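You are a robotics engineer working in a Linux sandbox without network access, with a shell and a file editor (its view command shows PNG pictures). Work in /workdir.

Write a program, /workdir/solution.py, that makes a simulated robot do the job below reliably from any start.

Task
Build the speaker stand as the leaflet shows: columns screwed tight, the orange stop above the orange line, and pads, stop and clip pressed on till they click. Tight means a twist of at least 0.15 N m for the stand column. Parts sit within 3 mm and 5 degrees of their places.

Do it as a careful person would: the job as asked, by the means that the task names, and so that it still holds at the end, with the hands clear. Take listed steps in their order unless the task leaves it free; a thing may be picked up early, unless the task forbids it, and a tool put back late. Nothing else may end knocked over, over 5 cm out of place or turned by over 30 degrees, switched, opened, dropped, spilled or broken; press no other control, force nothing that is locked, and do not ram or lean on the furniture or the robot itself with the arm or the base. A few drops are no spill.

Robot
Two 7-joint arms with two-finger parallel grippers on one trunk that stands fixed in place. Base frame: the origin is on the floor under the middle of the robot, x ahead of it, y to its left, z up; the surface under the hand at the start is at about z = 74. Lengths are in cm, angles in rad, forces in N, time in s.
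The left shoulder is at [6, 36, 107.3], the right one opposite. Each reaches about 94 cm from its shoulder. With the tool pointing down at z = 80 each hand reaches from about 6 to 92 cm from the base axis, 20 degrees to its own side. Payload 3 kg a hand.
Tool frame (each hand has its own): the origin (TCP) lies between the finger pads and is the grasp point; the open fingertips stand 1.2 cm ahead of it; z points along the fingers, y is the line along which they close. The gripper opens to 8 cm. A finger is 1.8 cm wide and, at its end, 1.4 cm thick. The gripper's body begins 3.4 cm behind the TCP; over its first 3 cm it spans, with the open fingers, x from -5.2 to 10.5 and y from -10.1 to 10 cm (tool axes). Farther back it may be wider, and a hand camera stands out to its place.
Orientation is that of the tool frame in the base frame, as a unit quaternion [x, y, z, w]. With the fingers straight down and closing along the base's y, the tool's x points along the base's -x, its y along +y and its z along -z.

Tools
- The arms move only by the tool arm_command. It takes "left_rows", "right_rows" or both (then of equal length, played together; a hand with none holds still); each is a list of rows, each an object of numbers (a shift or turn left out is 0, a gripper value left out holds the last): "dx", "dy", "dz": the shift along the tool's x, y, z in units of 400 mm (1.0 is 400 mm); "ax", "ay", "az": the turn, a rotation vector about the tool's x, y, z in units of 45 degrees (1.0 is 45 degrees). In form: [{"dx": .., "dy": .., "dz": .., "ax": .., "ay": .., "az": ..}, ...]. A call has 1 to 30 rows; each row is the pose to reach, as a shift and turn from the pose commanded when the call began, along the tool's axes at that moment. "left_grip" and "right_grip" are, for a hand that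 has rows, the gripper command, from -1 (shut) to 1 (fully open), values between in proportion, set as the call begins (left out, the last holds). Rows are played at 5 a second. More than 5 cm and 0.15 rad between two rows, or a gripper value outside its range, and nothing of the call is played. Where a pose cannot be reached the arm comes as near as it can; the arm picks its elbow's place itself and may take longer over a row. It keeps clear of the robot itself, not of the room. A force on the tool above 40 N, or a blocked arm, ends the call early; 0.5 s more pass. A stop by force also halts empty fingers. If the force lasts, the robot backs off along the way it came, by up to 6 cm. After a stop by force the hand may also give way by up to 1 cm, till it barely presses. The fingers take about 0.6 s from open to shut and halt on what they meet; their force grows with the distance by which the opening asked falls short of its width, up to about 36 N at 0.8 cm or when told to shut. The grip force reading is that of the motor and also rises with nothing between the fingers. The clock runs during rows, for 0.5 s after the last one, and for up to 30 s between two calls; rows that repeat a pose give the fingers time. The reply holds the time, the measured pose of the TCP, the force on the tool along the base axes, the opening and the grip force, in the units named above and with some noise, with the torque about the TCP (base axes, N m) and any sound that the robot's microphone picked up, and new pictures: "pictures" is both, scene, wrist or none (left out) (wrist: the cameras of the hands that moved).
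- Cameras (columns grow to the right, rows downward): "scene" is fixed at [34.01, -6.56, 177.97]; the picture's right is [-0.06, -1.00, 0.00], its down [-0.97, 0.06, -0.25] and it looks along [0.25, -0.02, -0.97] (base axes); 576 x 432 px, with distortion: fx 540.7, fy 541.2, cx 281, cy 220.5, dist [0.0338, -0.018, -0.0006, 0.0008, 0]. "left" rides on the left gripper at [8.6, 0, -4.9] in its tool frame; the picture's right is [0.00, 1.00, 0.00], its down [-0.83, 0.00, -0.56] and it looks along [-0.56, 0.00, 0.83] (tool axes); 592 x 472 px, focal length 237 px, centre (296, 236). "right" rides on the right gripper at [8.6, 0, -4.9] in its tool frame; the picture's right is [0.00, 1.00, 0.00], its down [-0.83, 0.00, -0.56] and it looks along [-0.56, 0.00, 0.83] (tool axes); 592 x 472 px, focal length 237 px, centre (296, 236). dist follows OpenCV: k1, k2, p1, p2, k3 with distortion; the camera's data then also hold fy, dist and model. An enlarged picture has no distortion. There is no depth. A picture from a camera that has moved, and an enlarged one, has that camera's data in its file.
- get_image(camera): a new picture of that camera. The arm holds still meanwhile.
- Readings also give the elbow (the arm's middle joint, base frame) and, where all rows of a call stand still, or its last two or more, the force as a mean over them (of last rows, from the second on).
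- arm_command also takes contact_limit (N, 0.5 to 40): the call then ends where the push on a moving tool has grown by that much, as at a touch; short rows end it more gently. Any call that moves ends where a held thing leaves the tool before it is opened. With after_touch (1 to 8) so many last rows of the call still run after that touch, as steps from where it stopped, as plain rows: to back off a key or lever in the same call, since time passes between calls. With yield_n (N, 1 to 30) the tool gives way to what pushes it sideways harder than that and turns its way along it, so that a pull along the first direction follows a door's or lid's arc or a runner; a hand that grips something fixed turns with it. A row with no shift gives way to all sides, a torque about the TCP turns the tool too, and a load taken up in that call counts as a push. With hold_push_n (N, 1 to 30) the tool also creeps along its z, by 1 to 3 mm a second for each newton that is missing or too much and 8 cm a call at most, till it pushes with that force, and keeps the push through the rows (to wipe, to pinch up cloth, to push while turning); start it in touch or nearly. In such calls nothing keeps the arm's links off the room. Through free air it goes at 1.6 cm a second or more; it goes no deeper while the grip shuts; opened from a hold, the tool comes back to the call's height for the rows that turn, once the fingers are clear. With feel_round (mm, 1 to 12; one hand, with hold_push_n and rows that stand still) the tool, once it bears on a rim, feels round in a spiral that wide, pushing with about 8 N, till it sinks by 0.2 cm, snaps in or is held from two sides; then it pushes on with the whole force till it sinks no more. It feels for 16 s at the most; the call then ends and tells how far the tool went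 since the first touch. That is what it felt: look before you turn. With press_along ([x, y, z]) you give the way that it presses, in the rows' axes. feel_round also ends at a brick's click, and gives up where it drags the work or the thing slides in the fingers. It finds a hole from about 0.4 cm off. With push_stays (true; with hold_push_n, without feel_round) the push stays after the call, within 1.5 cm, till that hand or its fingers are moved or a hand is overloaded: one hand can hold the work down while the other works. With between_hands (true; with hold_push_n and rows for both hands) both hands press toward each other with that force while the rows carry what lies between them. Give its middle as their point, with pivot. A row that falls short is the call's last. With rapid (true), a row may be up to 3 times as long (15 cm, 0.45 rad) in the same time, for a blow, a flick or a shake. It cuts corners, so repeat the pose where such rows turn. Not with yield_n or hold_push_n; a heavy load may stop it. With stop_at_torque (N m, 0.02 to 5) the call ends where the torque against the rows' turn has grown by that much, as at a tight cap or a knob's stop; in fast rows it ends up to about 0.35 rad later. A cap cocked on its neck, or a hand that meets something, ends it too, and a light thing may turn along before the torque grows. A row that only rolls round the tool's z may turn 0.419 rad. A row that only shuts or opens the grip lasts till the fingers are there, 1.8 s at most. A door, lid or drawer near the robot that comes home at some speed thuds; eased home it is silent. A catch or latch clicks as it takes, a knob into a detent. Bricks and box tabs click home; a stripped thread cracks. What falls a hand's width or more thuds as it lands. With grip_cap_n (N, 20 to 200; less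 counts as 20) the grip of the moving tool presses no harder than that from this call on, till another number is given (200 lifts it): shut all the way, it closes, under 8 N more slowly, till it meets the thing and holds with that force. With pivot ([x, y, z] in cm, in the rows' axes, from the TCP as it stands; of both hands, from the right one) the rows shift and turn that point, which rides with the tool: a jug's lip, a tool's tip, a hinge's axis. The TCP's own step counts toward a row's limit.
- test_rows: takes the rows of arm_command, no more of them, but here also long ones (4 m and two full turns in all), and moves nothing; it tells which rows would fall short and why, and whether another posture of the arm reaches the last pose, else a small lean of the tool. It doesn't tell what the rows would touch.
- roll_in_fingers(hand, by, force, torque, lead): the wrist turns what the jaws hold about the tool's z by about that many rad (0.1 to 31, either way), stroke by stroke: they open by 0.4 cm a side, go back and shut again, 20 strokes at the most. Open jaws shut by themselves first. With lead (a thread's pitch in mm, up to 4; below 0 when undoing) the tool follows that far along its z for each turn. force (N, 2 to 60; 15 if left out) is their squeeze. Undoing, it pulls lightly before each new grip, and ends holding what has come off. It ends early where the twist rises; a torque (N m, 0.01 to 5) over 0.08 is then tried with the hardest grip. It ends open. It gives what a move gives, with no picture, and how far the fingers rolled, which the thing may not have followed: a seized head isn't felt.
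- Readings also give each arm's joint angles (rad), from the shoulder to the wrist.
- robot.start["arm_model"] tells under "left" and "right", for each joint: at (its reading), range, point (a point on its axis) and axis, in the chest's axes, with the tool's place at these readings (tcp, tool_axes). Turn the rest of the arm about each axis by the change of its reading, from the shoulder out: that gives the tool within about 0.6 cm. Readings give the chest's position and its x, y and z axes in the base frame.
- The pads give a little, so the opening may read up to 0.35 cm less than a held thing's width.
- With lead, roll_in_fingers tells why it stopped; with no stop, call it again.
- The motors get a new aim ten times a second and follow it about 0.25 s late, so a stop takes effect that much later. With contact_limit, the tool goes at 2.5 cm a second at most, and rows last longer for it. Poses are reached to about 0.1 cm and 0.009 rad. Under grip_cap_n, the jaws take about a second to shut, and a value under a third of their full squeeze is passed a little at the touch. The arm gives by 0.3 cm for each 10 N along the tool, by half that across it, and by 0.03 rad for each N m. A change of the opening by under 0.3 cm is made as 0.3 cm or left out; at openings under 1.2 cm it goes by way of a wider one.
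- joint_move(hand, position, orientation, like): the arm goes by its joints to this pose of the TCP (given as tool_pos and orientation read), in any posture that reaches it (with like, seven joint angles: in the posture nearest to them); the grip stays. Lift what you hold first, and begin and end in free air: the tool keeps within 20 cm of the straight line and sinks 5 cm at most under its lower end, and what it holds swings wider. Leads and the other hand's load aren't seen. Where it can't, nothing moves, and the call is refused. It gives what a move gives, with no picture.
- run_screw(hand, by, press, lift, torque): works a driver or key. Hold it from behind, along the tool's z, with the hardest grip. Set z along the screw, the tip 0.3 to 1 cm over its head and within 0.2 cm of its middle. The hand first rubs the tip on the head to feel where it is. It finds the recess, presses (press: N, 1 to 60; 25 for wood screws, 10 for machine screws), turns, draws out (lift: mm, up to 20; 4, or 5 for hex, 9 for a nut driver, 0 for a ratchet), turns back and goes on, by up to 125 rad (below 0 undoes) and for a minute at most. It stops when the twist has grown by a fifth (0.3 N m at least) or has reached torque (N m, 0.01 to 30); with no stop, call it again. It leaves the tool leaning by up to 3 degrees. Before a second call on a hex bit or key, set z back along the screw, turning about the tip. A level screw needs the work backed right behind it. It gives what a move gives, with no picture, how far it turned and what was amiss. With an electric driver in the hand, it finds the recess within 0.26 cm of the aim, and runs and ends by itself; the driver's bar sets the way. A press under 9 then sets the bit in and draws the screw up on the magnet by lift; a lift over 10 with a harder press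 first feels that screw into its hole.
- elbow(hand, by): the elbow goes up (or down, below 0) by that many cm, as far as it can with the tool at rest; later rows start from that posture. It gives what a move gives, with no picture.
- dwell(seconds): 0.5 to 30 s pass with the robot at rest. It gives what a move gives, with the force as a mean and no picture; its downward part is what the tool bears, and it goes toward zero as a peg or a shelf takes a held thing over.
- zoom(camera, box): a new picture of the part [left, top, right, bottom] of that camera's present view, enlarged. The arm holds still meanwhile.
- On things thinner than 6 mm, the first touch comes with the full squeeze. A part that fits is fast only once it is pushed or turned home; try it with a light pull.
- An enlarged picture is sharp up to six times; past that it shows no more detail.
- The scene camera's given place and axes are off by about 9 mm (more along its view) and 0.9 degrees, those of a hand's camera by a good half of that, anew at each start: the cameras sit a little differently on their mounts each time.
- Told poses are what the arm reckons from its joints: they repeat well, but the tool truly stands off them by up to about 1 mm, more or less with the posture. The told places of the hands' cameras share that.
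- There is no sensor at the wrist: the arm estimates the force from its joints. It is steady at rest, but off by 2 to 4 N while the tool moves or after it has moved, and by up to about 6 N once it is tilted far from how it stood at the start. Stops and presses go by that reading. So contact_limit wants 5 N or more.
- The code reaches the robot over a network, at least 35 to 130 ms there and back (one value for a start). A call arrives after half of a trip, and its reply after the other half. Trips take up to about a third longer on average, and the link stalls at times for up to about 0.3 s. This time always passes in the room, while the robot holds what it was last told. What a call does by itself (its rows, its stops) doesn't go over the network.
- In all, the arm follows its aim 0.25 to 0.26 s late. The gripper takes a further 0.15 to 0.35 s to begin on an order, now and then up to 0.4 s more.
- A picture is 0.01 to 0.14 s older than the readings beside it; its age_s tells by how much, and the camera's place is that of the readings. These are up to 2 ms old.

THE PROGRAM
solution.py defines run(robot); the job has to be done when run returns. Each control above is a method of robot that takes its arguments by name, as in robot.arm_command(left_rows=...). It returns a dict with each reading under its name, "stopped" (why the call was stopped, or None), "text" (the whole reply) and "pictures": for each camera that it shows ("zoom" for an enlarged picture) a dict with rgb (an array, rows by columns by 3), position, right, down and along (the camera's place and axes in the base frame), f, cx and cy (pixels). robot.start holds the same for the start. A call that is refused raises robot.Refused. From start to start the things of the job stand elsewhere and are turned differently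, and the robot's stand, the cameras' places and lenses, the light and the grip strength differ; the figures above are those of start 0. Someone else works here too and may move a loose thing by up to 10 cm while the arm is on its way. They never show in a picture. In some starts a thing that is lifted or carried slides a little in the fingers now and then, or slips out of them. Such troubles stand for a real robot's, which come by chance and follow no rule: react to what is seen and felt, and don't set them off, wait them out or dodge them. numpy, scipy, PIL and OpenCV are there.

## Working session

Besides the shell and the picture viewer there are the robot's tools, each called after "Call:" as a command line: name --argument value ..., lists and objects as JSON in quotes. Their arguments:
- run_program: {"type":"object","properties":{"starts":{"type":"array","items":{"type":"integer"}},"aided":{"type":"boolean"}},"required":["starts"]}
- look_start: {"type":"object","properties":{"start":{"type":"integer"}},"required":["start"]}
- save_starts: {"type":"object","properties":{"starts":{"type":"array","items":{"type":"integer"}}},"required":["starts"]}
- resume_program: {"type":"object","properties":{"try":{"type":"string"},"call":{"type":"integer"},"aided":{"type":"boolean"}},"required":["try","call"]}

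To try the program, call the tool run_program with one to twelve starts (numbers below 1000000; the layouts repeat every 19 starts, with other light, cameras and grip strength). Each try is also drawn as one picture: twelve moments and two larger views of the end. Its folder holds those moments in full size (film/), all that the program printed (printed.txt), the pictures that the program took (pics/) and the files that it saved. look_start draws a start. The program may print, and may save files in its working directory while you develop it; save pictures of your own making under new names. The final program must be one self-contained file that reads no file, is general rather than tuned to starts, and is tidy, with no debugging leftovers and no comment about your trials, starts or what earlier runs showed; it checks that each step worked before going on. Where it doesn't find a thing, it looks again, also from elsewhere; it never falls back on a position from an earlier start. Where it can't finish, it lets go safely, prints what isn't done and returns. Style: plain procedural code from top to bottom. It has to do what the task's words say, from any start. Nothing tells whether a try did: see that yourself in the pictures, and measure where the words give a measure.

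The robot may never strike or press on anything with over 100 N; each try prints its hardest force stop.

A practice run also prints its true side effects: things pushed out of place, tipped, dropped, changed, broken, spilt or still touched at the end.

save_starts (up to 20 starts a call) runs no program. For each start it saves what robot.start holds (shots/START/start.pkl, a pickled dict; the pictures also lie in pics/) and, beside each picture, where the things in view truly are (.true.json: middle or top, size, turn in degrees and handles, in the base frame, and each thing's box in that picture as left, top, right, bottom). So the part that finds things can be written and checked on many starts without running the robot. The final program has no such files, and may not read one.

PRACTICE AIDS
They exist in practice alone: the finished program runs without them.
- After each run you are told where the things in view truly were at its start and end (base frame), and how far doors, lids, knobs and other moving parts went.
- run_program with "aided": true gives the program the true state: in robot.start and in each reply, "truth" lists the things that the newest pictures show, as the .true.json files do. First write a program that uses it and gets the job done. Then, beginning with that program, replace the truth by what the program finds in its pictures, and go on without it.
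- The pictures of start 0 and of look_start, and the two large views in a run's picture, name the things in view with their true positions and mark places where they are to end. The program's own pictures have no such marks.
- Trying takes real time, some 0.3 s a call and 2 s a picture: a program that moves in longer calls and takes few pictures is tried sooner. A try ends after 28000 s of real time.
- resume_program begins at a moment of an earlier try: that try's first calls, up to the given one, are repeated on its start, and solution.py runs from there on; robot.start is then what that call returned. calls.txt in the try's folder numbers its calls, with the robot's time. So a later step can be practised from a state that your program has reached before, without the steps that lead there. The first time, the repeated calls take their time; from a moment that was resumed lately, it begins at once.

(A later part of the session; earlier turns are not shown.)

```bash
cd /workdir; cat src/f_work.py
```

```text
# ---------------------------------------------------------------- taking and putting

SPARE_OPENING = 1.1


def grips_of(kind):
    """The ways to hold a part: the tool's place and axes in the part's axes, the width held, and a cost."""
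    if kind == 'frame':
        return [(np.array([x, 0, 1.25]), down(yaw), 3.5, 0) for x in (-6.75, 6.75) for yaw in (np.pi / 2, -np.pi / 2)]
    hub, grips = Z * {'column': 5.9, 'stop': 1.6}.get(kind, SIZES[kind][2] / 2), []
    for across in (0 * Z, Z * np.pi / 2, X * np.pi / 2)[:{'clip': 3, 'stop': 2}.get(kind, 1)]:
        for axes in (turn(across) @ down(0, tilt) for tilt in YAWS):
            width, depth = np.abs(axes[:, 1]) @ SIZES[kind], 0.85 + 0.6 * np.prod(np.sort(np.abs(axes[:, 2]))[1:])
            for shallow in (0,) if kind in ROUND else (0, 0.6):
                grips.append((hub - axes[:, 2] * (depth + shallow), axes, width, 6 * shallow + 4 * (width > 5)))
    return grips


def guards_for(arm, base, seat):
    """The poses in which a fingertip's corner hovers over the frame's far end, so a push at the seat cannot tip it.

    Each is (cost, place, axes, bulk). The plate needs no guard: then there is None.
    """
    if base['kind'] != 'frame':
        return None
    far, guards = -np.sign(seat[1]), []
    for x, y, cost in ((-3.5, 7.6, 0), (0, 7.7, 0), (3.5, 7.6, 0), (-6.75, 2.6, 4), (6.75, 2.6, 4)):
        spot = seat_place(base, np.array([x, y * far, 0.75]))
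        for axes in (down(yaw, tilt) @ turn(-0.11 * X) for yaw in YAWS for tilt in (-0.5, -0.25, 0.25, 0.5)):
            place = spot + axes @ (np.sign(axes[2]) * [0.95, 1.0, 1.2])
            guards.append((cost + effort(arm, place, axes, 0, THINGS), place, axes, bulk_of(arm, place, axes)))
    return [guard for guard in guards if guard[0] < np.inf]


def best_guard(guards, arm, place, axes):
    """The guard (cost, place, axes) that best leaves room for this arm to work at a pose."""
    if not guards:
        return (0 if guards is None else np.inf), None, None
    own = np.vstack([bulk_of(arm, place + height * Z, axes) for height in (-2, 0, 4)])
    room = room_between(np.array([guard[3] for guard in guards]), own)
    costs = [guard[0] for guard in guards] + np.where(room > 1.5, np.maximum(5 - room, 0) ** 2, np.inf)
    return costs.min(), *guards[costs.argmin()][1:3]


def ways_to_carry(arm, parts, goals, most_tilt, guards=None):
    """For each grip, the cheapest way for this arm to take one of the parts to one of the goals (place, axes, cost)."""
    kind, ways = parts[0]['kind'], []
    spins = [turn(Z * angle) for angle in (YAWS if kind in ROUND else (0,) if kind == 'frame' else (0, np.pi))]
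    for at, grip, width, cost in grips_of(kind):
        def cost_at(place, axes, part, guards=None):
            pose = place + axes @ at, axes @ grip
            own = effort(arm, *pose, min(width + SPARE_OPENING, 8), all_but(part))
            return own + best_guard(guards, arm, *pose)[0] if own < np.inf else own

        take = min(((cost_at(part['place'], part['axes'] @ spin, part), part, spin)
                    for part in parts for spin in spins), key=lambda option: option[0])
        if take[0] < np.inf:
            puts = [(extra + cost_at(place, axes @ spin, take[1], guards), place, axes @ spin)
                    for place, axes, extra in goals for spin in spins
                    if -(axes @ spin @ grip)[2, 2] > np.cos(most_tilt)]
            put = min(puts, key=lambda option: option[0], default=(np.inf, None, None))
            ways.append((cost + take[0] + put[0], arm, take[1], take[2], (at, grip, width), put[1], put[2]))
    return ways


def pick(arm, part, spin, at, grip, width):
    """Takes hold of a part with this grip, once two looks in a row agree on where it lies."""
    def grasp(height=0.0):
        return seat_place(part, at) + height * Z, part['axes'] @ grip

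    part['axes'] = part['axes'] @ spin
    park(other(arm))
    travel(arm, *grasp(6))
    set_fingers(arm, width + SPARE_OPENING)
    try:
        locate(arm, part)
        for _ in range(4):
            travel(arm, *grasp(6))
            if locate(arm, part) < 0.15:
                break
        else:
            lose(part)
        if effort(arm, *grasp(0.1), min(width + SPARE_OPENING - 0.2, 8), all_but(part)) == np.inf:
            raise RuntimeError(f"there is no room for this grip on the {part['kind']}")
        move(arm, *grasp(3.3))
        move(arm, *grasp(), 0.3, contact_limit=10)
        set_fingers(arm, 0, 20 if part['kind'] == 'ring' else 200)
        if not -0.55 < arm['opening'] - width < 0.25:
            lose(part)
    except RuntimeError:
        SHUNNED.append((arm['name'], *grasp()))
        raise
    arm.update(width=arm['opening'], origin=(part['place'], part['axes']))
    STEP['fast'] = False
    note_load(arm, part)


def tool_for(arm, place, axes, height=0.0):
    """The pose of the tool that brings its load this height above a pose."""
    axes = axes @ arm['lie'].T
    return place - axes @ arm['offset'] + Z * height, axes


def let_go(arm):
    """Opens the fingers a little and draws the hand up."""
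    arm['load'] = None
    if arm['opening'] > 0.3:
        set_fingers(arm, arm['opening'] + SPARE_OPENING)
    rise(arm, 6)


def set_down(arm, place, axes):
    """Puts the load down at a pose; where it has come to rest has to be seen afresh."""
    part = arm['load']
    rise(arm, 2.5)
    travel(arm, *tool_for(arm, place, axes, 2.5))
    slide(arm, *tool_for(arm, place, axes, -0.3), 0.15, contact_limit=6)
    part['seen'] = False
    let_go(arm)


def restand(parts, near):
    """Puts a part that cannot go straight to its seat on a free spot: upright, or else lying toward the robot."""
    kind, goals = parts[0]['kind'], []
    spots = [seat_place(plate, spot) for plate in known('plate') for spot in lattice((-3, 3), (-4, 0, 3), 0)]
    spots += [seat_place(tray, spot) for tray in known('column tray', 'frame tray')
              for spot in lattice((-6, 0, 6), (-9, -3, 3, 9), 0.4)]
    room = lattice(*[np.linspace(-1, 1, 7) * (max(SIZES[kind]) / 2 + 2)] * 2, 0.7)
    spots = [spot for spot in spots if gaps(spot + room, all_but(parts[0])).min() > 0.5]
    for spot in sorted(spots, key=lambda spot: np.linalg.norm(spot - near))[:6]:
        for yaw in YAWS:
            tips = [(X * np.pi / 2, 20), (X * (np.pi / 2 + 0.26), 20)]
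            tips += [(X * 0.26, 0), (Y * 0.26, 0)][:0 if kind == 'column' else 1 if kind in ROUND else 2]
            for tip, cost in tips:
                axes = turn(Z * yaw) @ turn(tip)
                cost += 0.2 * np.linalg.norm(spot - near) + 6 * (1 + axes[0, 2]) * (cost > 0)
                goals.append((spot + resting(kind, axes), axes, cost))
    ways = [way for arm in ARMS for way in ways_to_carry(arm, parts[:1], goals, 1.1)]
    arm, part, spin, grip, place, axes = cheapest(ways, f'take the {kind}')
    pick(arm, part, spin, *grip)
    set_down(arm, place, axes)


# ---------------------------------------------------------------- seating and fastening

def height_in_seat(part, base, seat):
    """How high a part stands over its seat; infinite if it stands beside the seat or askew."""
    offset, axes = (part['place'] - base['place']) @ base['axes'] - seat, base['axes'].T @ part['axes']
    square = part['kind'] in ROUND or (axes[0, 0] if part['kind'] == 'frame' else abs(axes[0, 0])) > np.cos(0.1)
    return offset[2] if np.linalg.norm(offset[:2]) < 0.35 and axes[2, 2] > np.cos(0.08) and square else np.inf


def is_engaged(part, base, seat):
    return height_in_seat(part, base, seat) < ENTRY[part['kind']] - (0.15 if part['kind'] == 'column' else 0.3)


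def guard_frame(arm, frame, seat, place, axes):
    """Puts the other hand on guard over the frame, out of the way of this arm's work at a pose."""
    helper = other(arm)
    place, axes = cheapest([best_guard(guards_for(helper, frame, seat), arm, place, axes)], 'hold the frame')
    set_fingers(helper, 0)
    travel(helper, place + 3 * Z, axes)
    move(helper, place + 0.7 * Z, axes, 0.8)
    move(helper, place, axes, 0.15, slack=0.12, contact_limit=8)


def push(arm, force, rows=5, **options):
    play(arm, [{}] * rows, hold_push_n=force, press_along=(-arm['axes'][2]).tolist(), **options)


def insert(arm, base, seat, spin):
    """Lines the load up over its seat by sight, feels it in and presses it home."""
    part = arm['load']
    kind, entry = part['kind'], ENTRY[part['kind']]
    lowest = 0.4 if kind == 'column' else 0

    def over_seat(height):
        return tool_for(arm, seat_place(base, seat), base['axes'] @ spin, height)

    def look_again():
        locate_load(arm)
        locate(arm, base)

    if is_engaged(part, base, seat):
        spin = turn(Z * heading(base['axes'].T @ part['axes'][:, 0]))
    else:
        rise(arm, 2.5)
        locate_load(arm)
        travel(arm, *over_seat(entry + 3))
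        locate(arm, base)
    if base['kind'] == 'frame':
        guard_frame(arm, base, seat, *over_seat(0))
    for _ in range(3):
        if not is_engaged(part, base, seat):
            for _ in range(3):
                move(arm, *over_seat(entry + 1))
                look_again()
                if np.linalg.norm(over_seat(entry + 1)[0] - arm['place']) < 0.3:
                    break
            move(arm, *over_seat(entry + 0.4), 0.5, slack=0.05)
        slide(arm, *over_seat(lowest), 0.15, contact_limit=6)
        if kind in CLICKING or height_in_seat(part, base, seat) > (0.7 if kind == 'column' else 0.15):
            push(arm, 30 if kind in CLICKING else 8, feel_round=4)
        if kind in CLICKING and not STEP['fast'] and is_engaged(part, base, seat):
            push(arm, 30, 12)
            push(arm, 2, 12)
        if not STEP['fast']:
            look_again()
        if STEP['fast'] or is_engaged(part, base, seat):
            let_go(arm)
            if base['kind'] == 'frame':
                rise(other(arm), 4)
            return
        rise(arm, 1.2)
    raise RuntimeError(f'the {kind} does not go into its seat')


def screw(column, plate, seat):
    """Turns a column that stands in its insert till the twist is a good deal more than the 0.15 N m asked for."""
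    def grasp():
        return seat_place(plate, seat) + Z * (6.75 + np.clip(column['place'][2] - plate['place'][2], 0, 0.55))

    arm, axes = cheapest([(effort(arm, grasp(), down(yaw), 4, all_but(column))
                           + 0.03 * np.linalg.norm(arm['place'] - grasp()), arm, down(yaw))
                          for arm in ARMS for yaw in YAWS], 'turn the column')
    park(other(arm))
    travel(arm, grasp() + 6 * Z, axes)
    set_fingers(arm, 4)
    locate(arm, plate)
    move(arm, grasp() + 4 * Z, axes)
    move(arm, grasp(), axes, 0.3, contact_limit=10)
    move(arm, grasp(), axes, 0.3, slack=0.06)
    for _ in range(2):
        reply = take_readings(arm['robot'].roll_in_fingers(hand=arm['name'], by=31, force=15, torque=0.22, lead=1.25))
        STEP['fast'] = 'torque asked for' in reply['text']
        if reply['stopped']:
            break
    set_fingers(arm, 4)
    rise(arm, 6)
    return arm


def bring(parts, base, seat):
    """Takes one of the parts to the seat and gives that part and the arm; or only stands one up, and gives None."""
    kind, ways = parts[0]['kind'], []
    for arm in ARMS:
        goal = seat_place(base, seat) + Z * 0.5 * (kind == 'column'), base['axes'], 0
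        ways += ways_to_carry(arm, parts, [goal], 1.35 if kind == 'column' else 0.6, guards_for(other(arm), base, seat))
    if min((way[0] for way in ways), default=np.inf) == np.inf:
        restand(parts, seat_place(base, seat))
        return None, None
    arm, part, spin, grip, _, axes = cheapest(ways, f'take the {kind}')
    seat_spin = base['axes'].T @ axes
    pick(arm, part, spin, *grip)
    insert(arm, base, seat, seat_spin)
    return part, arm


# ---------------------------------------------------------------- the job

class Unfinished(Exception):
    """The job cannot go on."""


def reshape(kind, shape):
    SHAPES[kind], CREASES[kind] = shape, creases(shape)


def join(part, base, seat):
    """From now on a small part counts as a piece of the thing that it sits on."""
    if part['kind'] in SIZES:
        THINGS[:] = all_but(part)
        reshape(base['kind'], SHAPES[base['kind']] + [(role, is_round, middle + seat, half)
                                                      for role, is_round, middle, half in SHAPES[part['kind']]])


def find_missing(*kinds):
    """Looks again for things that have gone from their places: there first, then all over the work area."""
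    for kind in kinds:
        last = [thing['place'] for thing in known(kind) if not thing['seen'] and thing['place'][2] > 0]
        elsewhere = [thing['place'] for thing in known('plate', 'column tray', 'frame tray') if thing['seen']]
        find(kind, last + elsewhere, 15, again=True)
        if not any(thing['seen'] for thing in known(kind)):
            raise Unfinished(f'the {kind} is nowhere to be seen')


def recover():
    """Takes both hands up from the work and puts back what is held."""
    for arm in sorted(ARMS, key=lambda arm: not arm['load']):
        try:
            if arm['load']:
                rise(arm, 2.5)
            elif arm['place'][2] < 92:
                let_go(arm)
        except RuntimeError as trouble:
            print(trouble)
    for arm in ARMS:
        try:
            if arm['load']:
                park(other(arm))
                set_down(arm, *arm['origin'])
        except RuntimeError as trouble:
            print(trouble)
        if arm['load']:
            part, arm['load'] = arm['load'], None
            part['seen'] = False
            slide(arm, np.r_[arm['place'][:2], TABLE], arm['axes'], 0.2, contact_limit=6)
            let_go(arm)


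def mount(kind, base, seat):
    """Does one step of the leaflet, and goes on trying till a look shows that the part is home."""
    STEP['fast'] = False
    for attempt in range(14):
        if attempt % 7 == 0:
            SHUNNED.clear()
            MISSED_AT.clear()
        try:
            for arm in ARMS:
                if abs(arm['twist']) > 1.4:
                    park(arm)
            find_missing('plate', base['kind'], kind)
            parts = [part for part in known(kind) if part['seen']]
            part = next((part for part in parts if is_engaged(part, base, seat)), None)
            if part and height_in_seat(part, base, seat) < 0.25 and (STEP['fast'] or kind in ('ring', 'frame')):
                return join(part, base, seat)
            if part and kind == 'column':
                arm = screw(part, base, seat)
            else:
                part, arm = bring([part] if part else parts, base, seat)
            if part:
                if STEP['fast']:
                    part.update(place=seat_place(base, seat))
                locate(arm, base)
                locate(arm, part, rise=0.3)
        except RuntimeError as trouble:
            print(f'Trying again: {trouble}.')
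            recover()
    raise Unfinished(f'the {kind} would not go home')


def survey():
    """Finds the plate, calibrates both cameras on it, and finds the trays, the parts and what stands near them."""
    left, right = ARMS
    plate, leaflet = known('plate')[0], known('leaflet')[0]
    for arm in (right, left):
        for _ in range(3):
            try:
                find('plate', [np.array([58.0, y, TABLE]) for y in (-12, 12, -36)], 22, [arm])
                if plate['seen']:
                    find('leaflet', [plate['place'] + 14 * X], 21, [arm])
                    calibrate(arm, plate)
                    break
            except RuntimeError as trouble:
                print(f'Trying again: {trouble}.')
        else:
            raise Unfinished('the base plate could not be measured')
        leaflet['seen'] = arm is left
        tray = known('column tray' if arm is left else 'frame tray')[0]
        beside = plate['place'] + 27 * Y * arm['side']
        find(tray['kind'], [beside], 12, [arm])
        if tray['seen']:
            tray['place'][2] = TABLE
        for kind in ('ring', 'pad', 'column') if arm is left else ('frame', 'stop', 'basket', 'clip'):
            middle = tray['place'] if tray['seen'] else beside
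            find(kind, [middle + 20 * (X - Y) if kind == 'basket' else middle], 15, [arm])


def wake(robot):
    """Sets up the arms from the first readings, and the list of things that are yet to be found."""
    start = robot.start
    for kind, shape in BARE_SHAPES.items():
        reshape(kind, shape)
    THINGS[:] = [dict(kind=kind, place=np.zeros(3), axes=np.eye(3), seen=False)
                 for kind in FOUND for _ in range(4 if kind in ROUND else 1)]
    ARMS[:] = [dict(kind='hand', name=name, side=side, robot=robot, load=None, trim=np.zeros(6),
                    shoulder=np.array([6, 36 * side, start['chest position'][2]]))
               for name, side in (('left', 1), ('right', -1))]
    take_readings(start)
    for arm in ARMS:
        arm['first view'] = view_of(arm, start['pictures'][arm['name']])


def run(robot):
    """Works through the leaflet; a frame that a push has left standing high is seated again before the next step."""
    wake(robot)
    plate, frame = known('plate')[0], known('frame')[0]
    steps = ([('clip', plate, CLIP_SEAT)] + [('column', plate, seat) for seat in INSERTS]
             + [('ring', plate, seat + 7 * Z) for seat in INSERTS] + [('frame', plate, FRAME_SEAT)]
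             + [('pad', frame, stud) for stud in STUDS] + [('stop', frame, STOP_SEAT)])
    try:
        survey()
        order, left_shoulder = [kind for kind, _, _ in steps], ARMS[0]['shoulder']
        steps.sort(key=lambda step: (order.index(step[0]), -np.linalg.norm(seat_place(plate, step[2]) - left_shoulder)))
        while steps:
            mount(*steps[0])
            if steps.pop(0)[1] is frame and frame['place'][2] > seat_place(plate, FRAME_SEAT)[2] + 0.35:
                steps.insert(0, ('frame', plate, FRAME_SEAT))
        print('The speaker stand is built.')
    except (Unfinished, RuntimeError, robot.Refused) as trouble:
        print(f"Stopped because {trouble}. Not done: {', '.join(kind for kind, _, _ in steps)}.")
        recover()
    for arm in ARMS:
        try:
            park(arm)
        except RuntimeError as trouble:
            print(trouble)
```

```bash
cd /workdir; cat src/c_world.py src/e_look.py
```

```text
# ---------------------------------------------------------------- recognising things

THINGS = []
MISSED_AT = []  # places where a close look did not show what was expected
FOUND = {'plate': 0.4, 'frame': 0.4, 'column': 0.5, 'ring': 0.5, 'pad': 0.5, 'stop': 0.5, 'clip': 0.5,
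         'column tray': 0.35, 'frame tray': 0.35, 'leaflet': 0.3, 'basket': 0.3}


def known(*kinds):
    return [thing for thing in THINGS if thing['kind'] in kinds]


def all_but(*things):
    return [thing for thing in THINGS if not any(thing is left_out for left_out in things)]


def seat_place(base, seat):
    return base['place'] + base['axes'] @ seat


def middle_of(thing):
    return thing['place'] + thing['axes'][:, 2] * SIZES.get(thing['kind'], (0, 0, 0))[2] / 2


def points_of(thing):
    return thing['place'] + CREASES[thing['kind']][:, :3] @ thing['axes'].T


def gaps(points, things):
    """How near the points come to the table and to each solid of the things (below 0: how deep they are in it)."""
    found = [points[:, 2].min() - TABLE]
    for thing in things:
        local = (points - thing['place']) @ thing['axes']
        low, high = local.min(0), local.max(0)
        for role, is_round, middle, half in SHAPES[thing['kind']]:
            if role == SOLID and (np.maximum(low - middle, middle - high) - half).max() < 3:
                out = np.abs(local - middle)
                out = np.stack([np.hypot(out[:, 0], out[:, 1]), out[:, 2]], 1) - half[1:] if is_round else out - half
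                found.append((np.linalg.norm(np.maximum(out, 0), axis=1) + np.minimum(out.max(1), 0)).min())
    return np.array(found)


def levels_at(place):
    """The heights of the level faces on which a small part could lie at this place."""
    levels, covered = [], False
    for kind, half, rise in (('plate', (8.7, 10), 0), ('column tray', (13, 15), 0.4), ('frame tray', (13, 15), 0.4),
                             ('frame', (8.5, 10), 0.6)):
        thing = known(kind)[0]
        if (np.abs((place - thing['place']) @ thing['axes'])[:2] < half).all():
            levels.append(thing['place'][2] + rise)
            covered |= kind != 'frame'
    return levels if covered else [TABLE] + levels


def resting(kind, axes):
    """The offset of a small part's place from the point of a level under its middle, when it touches that level."""
    return Z * (np.abs(axes[2]) @ SIZES[kind]) / 2 - axes[:, 2] * SIZES[kind][2] / 2


def rests_of(kind, toppled):
    """The ways a thing may stand or lie, as (offset from the point of the level under its middle, axes)."""
    def turned(first, last, step, tip=np.eye(3)):
        return [turn(Z * np.radians(angle)) @ tip for angle in np.arange(first, last, step)]

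    if kind not in SIZES:
        every = {'plate': turned(0, 360, 3), 'frame': turned(0, 180, 3), 'basket': turned(-102, -77, 3),
                 'leaflet': turned(-108, -71, 3, turn(-0.49 * X))}.get(kind, turned(-106, -73, 2))
        return [(0 * Z, axes) for axes in every]
    step, last = {'clip': 12, 'stop': 6, 'column': 5}.get(kind, 15), 1 if kind in ROUND else 180
    every = turned(0, last, step)
    if toppled or kind == 'clip':
        every += turned(0, 360, step, turn(X * np.pi / 2))
    if toppled and kind in CLICKING:
        every += turned(0, last, step, turn(X * np.pi))
    if toppled and kind == 'clip':
        every += turned(0, 360, step, turn(Y * np.pi / 2))
    return [(resting(kind, axes), axes) for axes in every]


def tinted(view, kind):
    """Where the picture has the colour of this kind of part."""
    red, green, blue = np.moveaxis(cv2.blur(view['image'], (3, 3)), 2, 0)
    warm, yellow = red - green, green - blue
    return {'ring': (warm < -0.17) & (yellow < -0.2), 'stop': warm > 0.33,
            'pad': (warm > 0.14) & (warm < 0.4) & (yellow > 0.18),
            'column': (np.abs(warm) < 0.16) & (yellow > -0.15) & (yellow < 0.3),
            'clip': (np.abs(warm) < 0.12) & (yellow > -0.12) & (yellow < 0.2) & (green > 4)
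            }[kind].astype(np.float32)


def recognise(view, kind, rests, middle, reach, least=0.0, rise=0.1):
    """The thing that fits the picture best within reach of middle; its 'share' tells how well."""
    small = kind in SIZES
    play = [0.5, 0.5, 0.3, 0.03, 0.03, 0.1] if kind == 'frame' else [0.5, 0.5, rise, 0.01, 0.01, 0.1]
    best = dict(kind=kind, place=middle, axes=np.eye(3), share=0.0)
    for score, place, axes in search(view, kind, rests, middle, reach, 0.2 if small or reach < 3 else 0.45)[:3]:
        if score > least:
            place, axes, share = fit(view, kind, place, axes, play, 0.3 if small else 0.6)
            if share > best['share']:
                best.update(place=place, axes=axes, share=share)
    return best


def recheck(view, thing, reach=1.5, rise=0.1):
    """Recognises a thing near the pose that it is thought to have."""
    angles = (0,) if thing['kind'] in ROUND else (0, -0.15, 0.15) if thing['kind'] in SIZES else (0, -0.04, 0.04)
    return recognise(view, thing['kind'], [(0 * Z, turn(Z * angle) @ thing['axes']) for angle in angles],
                     thing['place'], reach, rise=rise)


def distinctness(view, thing, colour):
    """From 0 to 1, how well a small part has its own colour and stands out from what is round it."""
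    pixels, depth = project(view, points_of(thing))
    body = cv2.fillConvexPoly(np.zeros(colour.shape, np.uint8), cv2.convexHull(pixels.astype(np.int32)), 1)
    away = cv2.distanceTransform(1 - body, cv2.DIST_L2, 3) * depth.mean() / view['f']
    around = view['image'][(away > 0.2) & (away < 0.8)] - np.median(view['image'][body > 0], axis=0)
    differs = (np.linalg.norm(around - around.mean(1, keepdims=True) * 0.6, axis=1) > 0.07).mean()
    return min(1, 2 * colour[body > 0].mean()) * np.clip((differs - 0.4) / 0.4, 0, 1)


def scan(view, kind, middle, reach, toppled):
    """Whatever in the picture looks like a thing of this kind within reach of middle."""
    rests = rests_of(kind, toppled)
    if kind not in SIZES:
        levels = {'plate': [1.4], 'frame': [1.7, 10] if toppled else [1.7]}.get(kind, [0])
        return [recognise(view, kind, rests, np.r_[middle[:2], TABLE + level], reach) for level in levels]
    colour, found = tinted(view, kind), []
    dy, dx = np.gradient(cv2.GaussianBlur(view['image'], (0, 0), 1.2), axis=(0, 1))
    busy = np.float32(np.sqrt((dx * dx + dy * dy).sum(2)) > 0.03) * cv2.dilate(colour, np.ones((3, 3)))
    patch = lattice(*[np.linspace(-2, 2, 17)] * 2, 1)[None]
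    for shift in lattice(*[np.arange(-reach, reach + 1, 3)] * 2, 0):
        for level in levels_at(middle + shift):
            spot = np.r_[(middle + shift)[:2], level]
            pixels = project(view, spot + patch)[0]
            if unhidden(view, spot + Z) and sample(colour, pixels).mean() > 0.06 and sample(busy, pixels).mean() > 0.04:
                standing = [(offset + Z * (kind == 'column' and axes[2, 2] > 0.5), axes) for offset, axes in rests]
                found.append(recognise(view, kind, standing, spot, 2.3, 0.2))
    return [dict(thing, share=thing['share'] * distinctness(view, thing, colour)) for thing in found
            if thing['share'] > 0.3 and gaps(middle_of(thing)[None], known('plate', 'frame')).min() > -0.45]


# ---------------------------------------------------------------- looking

def view_of(arm, picture):
    """A picture with the camera's pose as the robot tells it."""
    screens = [thing for thing in known('plate', 'frame', 'leaflet', 'basket') if thing['seen']]
    screens += [arm['load'], other(arm)] if arm['load'] else [other(arm)]
    return dict(eye=np.array(picture['position'], float), f=picture['f'], tool=(arm['place'], arm['axes']),
                axes=np.array([picture['right'], picture['down'], picture['along']], float),
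                centre=np.array([picture['cx'], picture['cy']]) - 0.5, opening=arm['opening'],
                image=np.log(picture['rgb'].astype(np.float32) + 25), screens=screens)


def trimmed(view, trim):
    """The view with its camera shifted and turned on its mount by trim."""
    axes = view['tool'][1]
    return dict(view, eye=view['eye'] + axes @ trim[:3], axes=view['axes'] @ turn(axes @ trim[3:6]).T)


def foresee(arm, place, axes):
    """The geometry of the whole view that the arm's camera has at a pose of the tool."""
    first = trimmed(arm['first view'], arm['trim'])
    change = axes @ first['tool'][1].T
    return dict(first, eye=place + change @ (first['eye'] - first['tool'][0]), axes=first['axes'] @ change.T,
                tool=(place, axes), opening=arm['opening'])


def photograph(arm, points):
    """A new picture of the arm's camera, enlarged to show these points."""
    whole = foresee(arm, arm['place'], arm['axes'])
    size = np.array(whole['image'].shape[1::-1], float)
    pixels = np.clip(project(whole, points)[0], 0, size)
    low, high = pixels.min(0), pixels.max(0)
    half = size * np.clip(1.15 * ((high - low) / size).max(), 0.17, 1) / 2
    centre = np.clip((low + high) / 2, half, size - half)
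    corners = np.r_[centre - half, centre + half].round().astype(int).tolist()
    return view_of(arm, arm['robot'].zoom(camera=arm['name'], box=corners)['pictures']['zoom'])


def look(arm, points, margin=0.0):
    points = np.vstack([points + margin * (a * X + b * Y) for a, b in CORNERS])
    return trimmed(photograph(arm, points), arm['trim'])


def go_to_look(arms, target, height, side=0.0, tilt=0.2):
    """Brings one of the arms to where its camera sees target from that height, from about that side; gives the arm."""
    area, options = target + lattice(*[np.linspace(-0.45, 0.45, 5) * height] * 2, 0), []
    for arm in arms:
        outward = unit((target - arm['shoulder']) * [1, 1, 0])
        for angle, lower, back in lattice(wrap(YAWS), (0, 0.25, 0.5), (0, 5, 10, 15)):
            axes = down(heading(outward) - arm['side'] * (side + angle), tilt - lower)
            view = foresee(arm, np.zeros(3), axes)
            ray = view['axes'][2] - 0.15 * view['axes'][1]
            place = target + ray * height / ray[2] - view['eye'] - back * outward
            cost = effort(arm, place, axes, 8, THINGS) + 4 * abs(angle) + 14 * lower + 0.4 * back
            if cost < np.inf:
                cost += 20 * np.mean(~unhidden(dict(foresee(arm, place, axes), opening=8), area))
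                options.append((cost + 0.1 * abs(target[1] - 20 * arm['side']), arm, place, axes))
    arm, place, axes = cheapest(options, 'look there')
    park(other(arm))
    if np.linalg.norm(arm['place'] - place) > 3 or np.trace(arm['axes'].T @ axes) < 2.98:
        travel(arm, place, axes)
    if arm['opening'] < 7:
        set_fingers(arm, 8)
    return arm


def face_frame(arm, frame):
    """Turns the frame's axes so that its pegs are where the picture shows them; tells whether that was plain."""
    ways, shares = (frame['axes'], frame['axes'] @ turn(Z * np.pi)), []
    for axes in ways:
        view = look(arm, points_of(dict(frame, kind='pegs', axes=axes)), 1.5)
        shares.append(fit(view, 'pegs', frame['place'], axes, [0.1, 0.1, 0.05, 0.002, 0.002, 0.005], 0.2)[2])
    frame['axes'] = ways[np.argmax(shares)]
    return max(shares) > 0.25 and 0 < min(shares) < 0.6 * max(shares)


def is_fresh(thing):
    """Whether a find is something else than a small part that has been seen already."""
    return thing['kind'] not in SIZES or all(
        np.linalg.norm(middle_of(thing) - middle_of(seen)) > (2.6 if seen['kind'] == thing['kind'] else 1.2)
        for seen in known(*SIZES) if seen['seen'])


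def find(kind, middles, reach, arms=ARMS, again=False):
    """Looks round these places, from one side after another, till every thing of this kind has been seen.

    A thing that is looked for again may have toppled; it is likely near the place, but not where it was just missed.
    """
    for side, tilt, doubt in ((0, 0.15 if kind in ENTRY else -0.1, 0.15), (1.6, 0.3, 0.15), (-0.9, 0.1, 0)):
        for middle in middles:
            missing = [thing for thing in known(kind) if not thing['seen']]
            if not missing:
                return
            target = np.r_[middle[:2], TABLE + 1]
            try:
                arm = go_to_look(arms, target, 33, side, tilt)
            except RuntimeError as trouble:
                print(trouble)
                continue
            view = look(arm, target[None], reach + (2 if kind in SIZES else 12))
            found = scan(view, kind, target, reach, again)
            if again:
                found += [recheck(view, thing, rise=0.3) for thing in missing if abs(thing['axes'][2]).max() > 0.99]
            for thing in found:
                thing['share'] -= doubt * sum(np.linalg.norm(thing['place'] - place) < 2.5 for place in MISSED_AT)
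            found.sort(key=lambda thing: 0.008 * again * np.linalg.norm((thing['place'] - target)[:2]) - thing['share'])
            for thing in found:
                if missing and thing['share'] > FOUND[kind] and is_fresh(thing):
                    if kind != 'frame' or face_frame(arm, thing):
                        missing.pop(0).update(thing, seen=True)


def lose(thing):
    """Raises, and leaves the thing to be looked for again."""
    thing['seen'] = False
    MISSED_AT.append(thing['place'])
    raise RuntimeError(f"the {thing['kind']} is not where it was")


def locate(arm, thing, rise=0.1):
    """Corrects a thing's pose from a close look and tells by how much; raises if it is not there any more."""
    found = recheck(look(arm, points_of(thing), 1.5), thing, rise=rise)
    if found['share'] < 0.8 * FOUND[thing['kind']]:
        lose(thing)
    moved = np.linalg.norm(found['place'] - thing['place'])
    thing.update(found)
    return moved


def note_load(arm, part):
    arm.update(load=part, offset=(part['place'] - arm['place']) @ arm['axes'], lie=arm['axes'].T @ part['axes'])


def locate_load(arm):
    """Measures how the held part lies in the fingers."""
    part = arm['load']
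    view = look(arm, points_of(part), 0.6)
    tries = [fit(view, part['kind'], part['place'] + arm['axes'][:, 2] * slid, part['axes'],
                 [0.15, 0.08, 0.25, 0.015, 0.04, 0.015], 0.3, arm['axes']) for slid in (0, 0.4, -0.4, 0.8)]
    place, axes, share = max(zip((0.05, 0, 0, 0), tries), key=lambda entry: entry[0] + entry[1][2])[1]
    if share < 0.3:
        raise RuntimeError(f"the {part['kind']} lies badly in the fingers")
    part.update(place=place, axes=axes)
    note_load(arm, part)


def calibrate(arm, plate):
    """Finds how the camera sits on its mount, and the plate's pose, from views of the plate from several sides."""
    views = []
    for side, tilt, height in ((0, 0.0, 28), (-1.1, 0.1, 20), (0, 0.6, 23),
                               (0.3, -0.15, 17), (1.2, 0.1, 20), (2.4, 0.3, 24)):
        go_to_look([arm], plate['place'], height, side, tilt)
        views.append(photograph(arm, plate['place'] + lattice((-14, 14), (-14, 14), 0)))
    marks = CREASES['plate'][CREASES['plate'][:, 2] == 0][::7, :3]

    def misses(guess):
        errors = [guess[:3] / 0.6, guess[3:6] / 0.01, [(guess[8] - TABLE - 1.4) / 0.02]]
        for view, shown, pixels, depth in sightings:
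            expected = project(trimmed(view, guess), guess[6:9] + shown @ turn(Z * guess[9]).T)[0]
            errors.append(((expected - pixels) * depth[:, None] / view['f']).ravel() / 0.1)
        return np.concatenate(errors)

    guess = np.r_[np.zeros(6), plate['place'], heading(plate['axes'][:, 0])]
    for reach in (2.5, 0.6, 0.3):
        sightings = []
        rests = [(Z * z * reach, turn(Z * (guess[9] + angle))) for angle in (-0.03, 0, 0.03) for z in (-0.4, 0, 0.4)]
        for view in views:
            seen = trimmed(view, guess)
            tries = [fit(seen, 'plate', place, axes, [1, 1, 1, 0.02, 0.02, 0.05])
                     for _, place, axes in search(seen, 'plate', rests, guess[6:9], reach, 0.25)[:3]]
            place, axes, share = max(tries, key=lambda entry: entry[2], default=(0, 0, 0))
            if share > FOUND['plate']:
                shown = marks[unhidden(seen, place + marks @ axes.T)]
                sightings.append((view, shown, *project(seen, place + shown @ axes.T)))
        guess = least_squares(misses, guess, loss='soft_l1').x
    if len(sightings) < 5 or np.sqrt(np.mean(misses(guess)[7:] ** 2)) > 0.6:
        plate['seen'] = False
        raise RuntimeError('the views of the plate do not agree')
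    arm['trim'] = guess[:6]
    plate.update(place=guess[6:9], axes=turn(Z * guess[9]))
```

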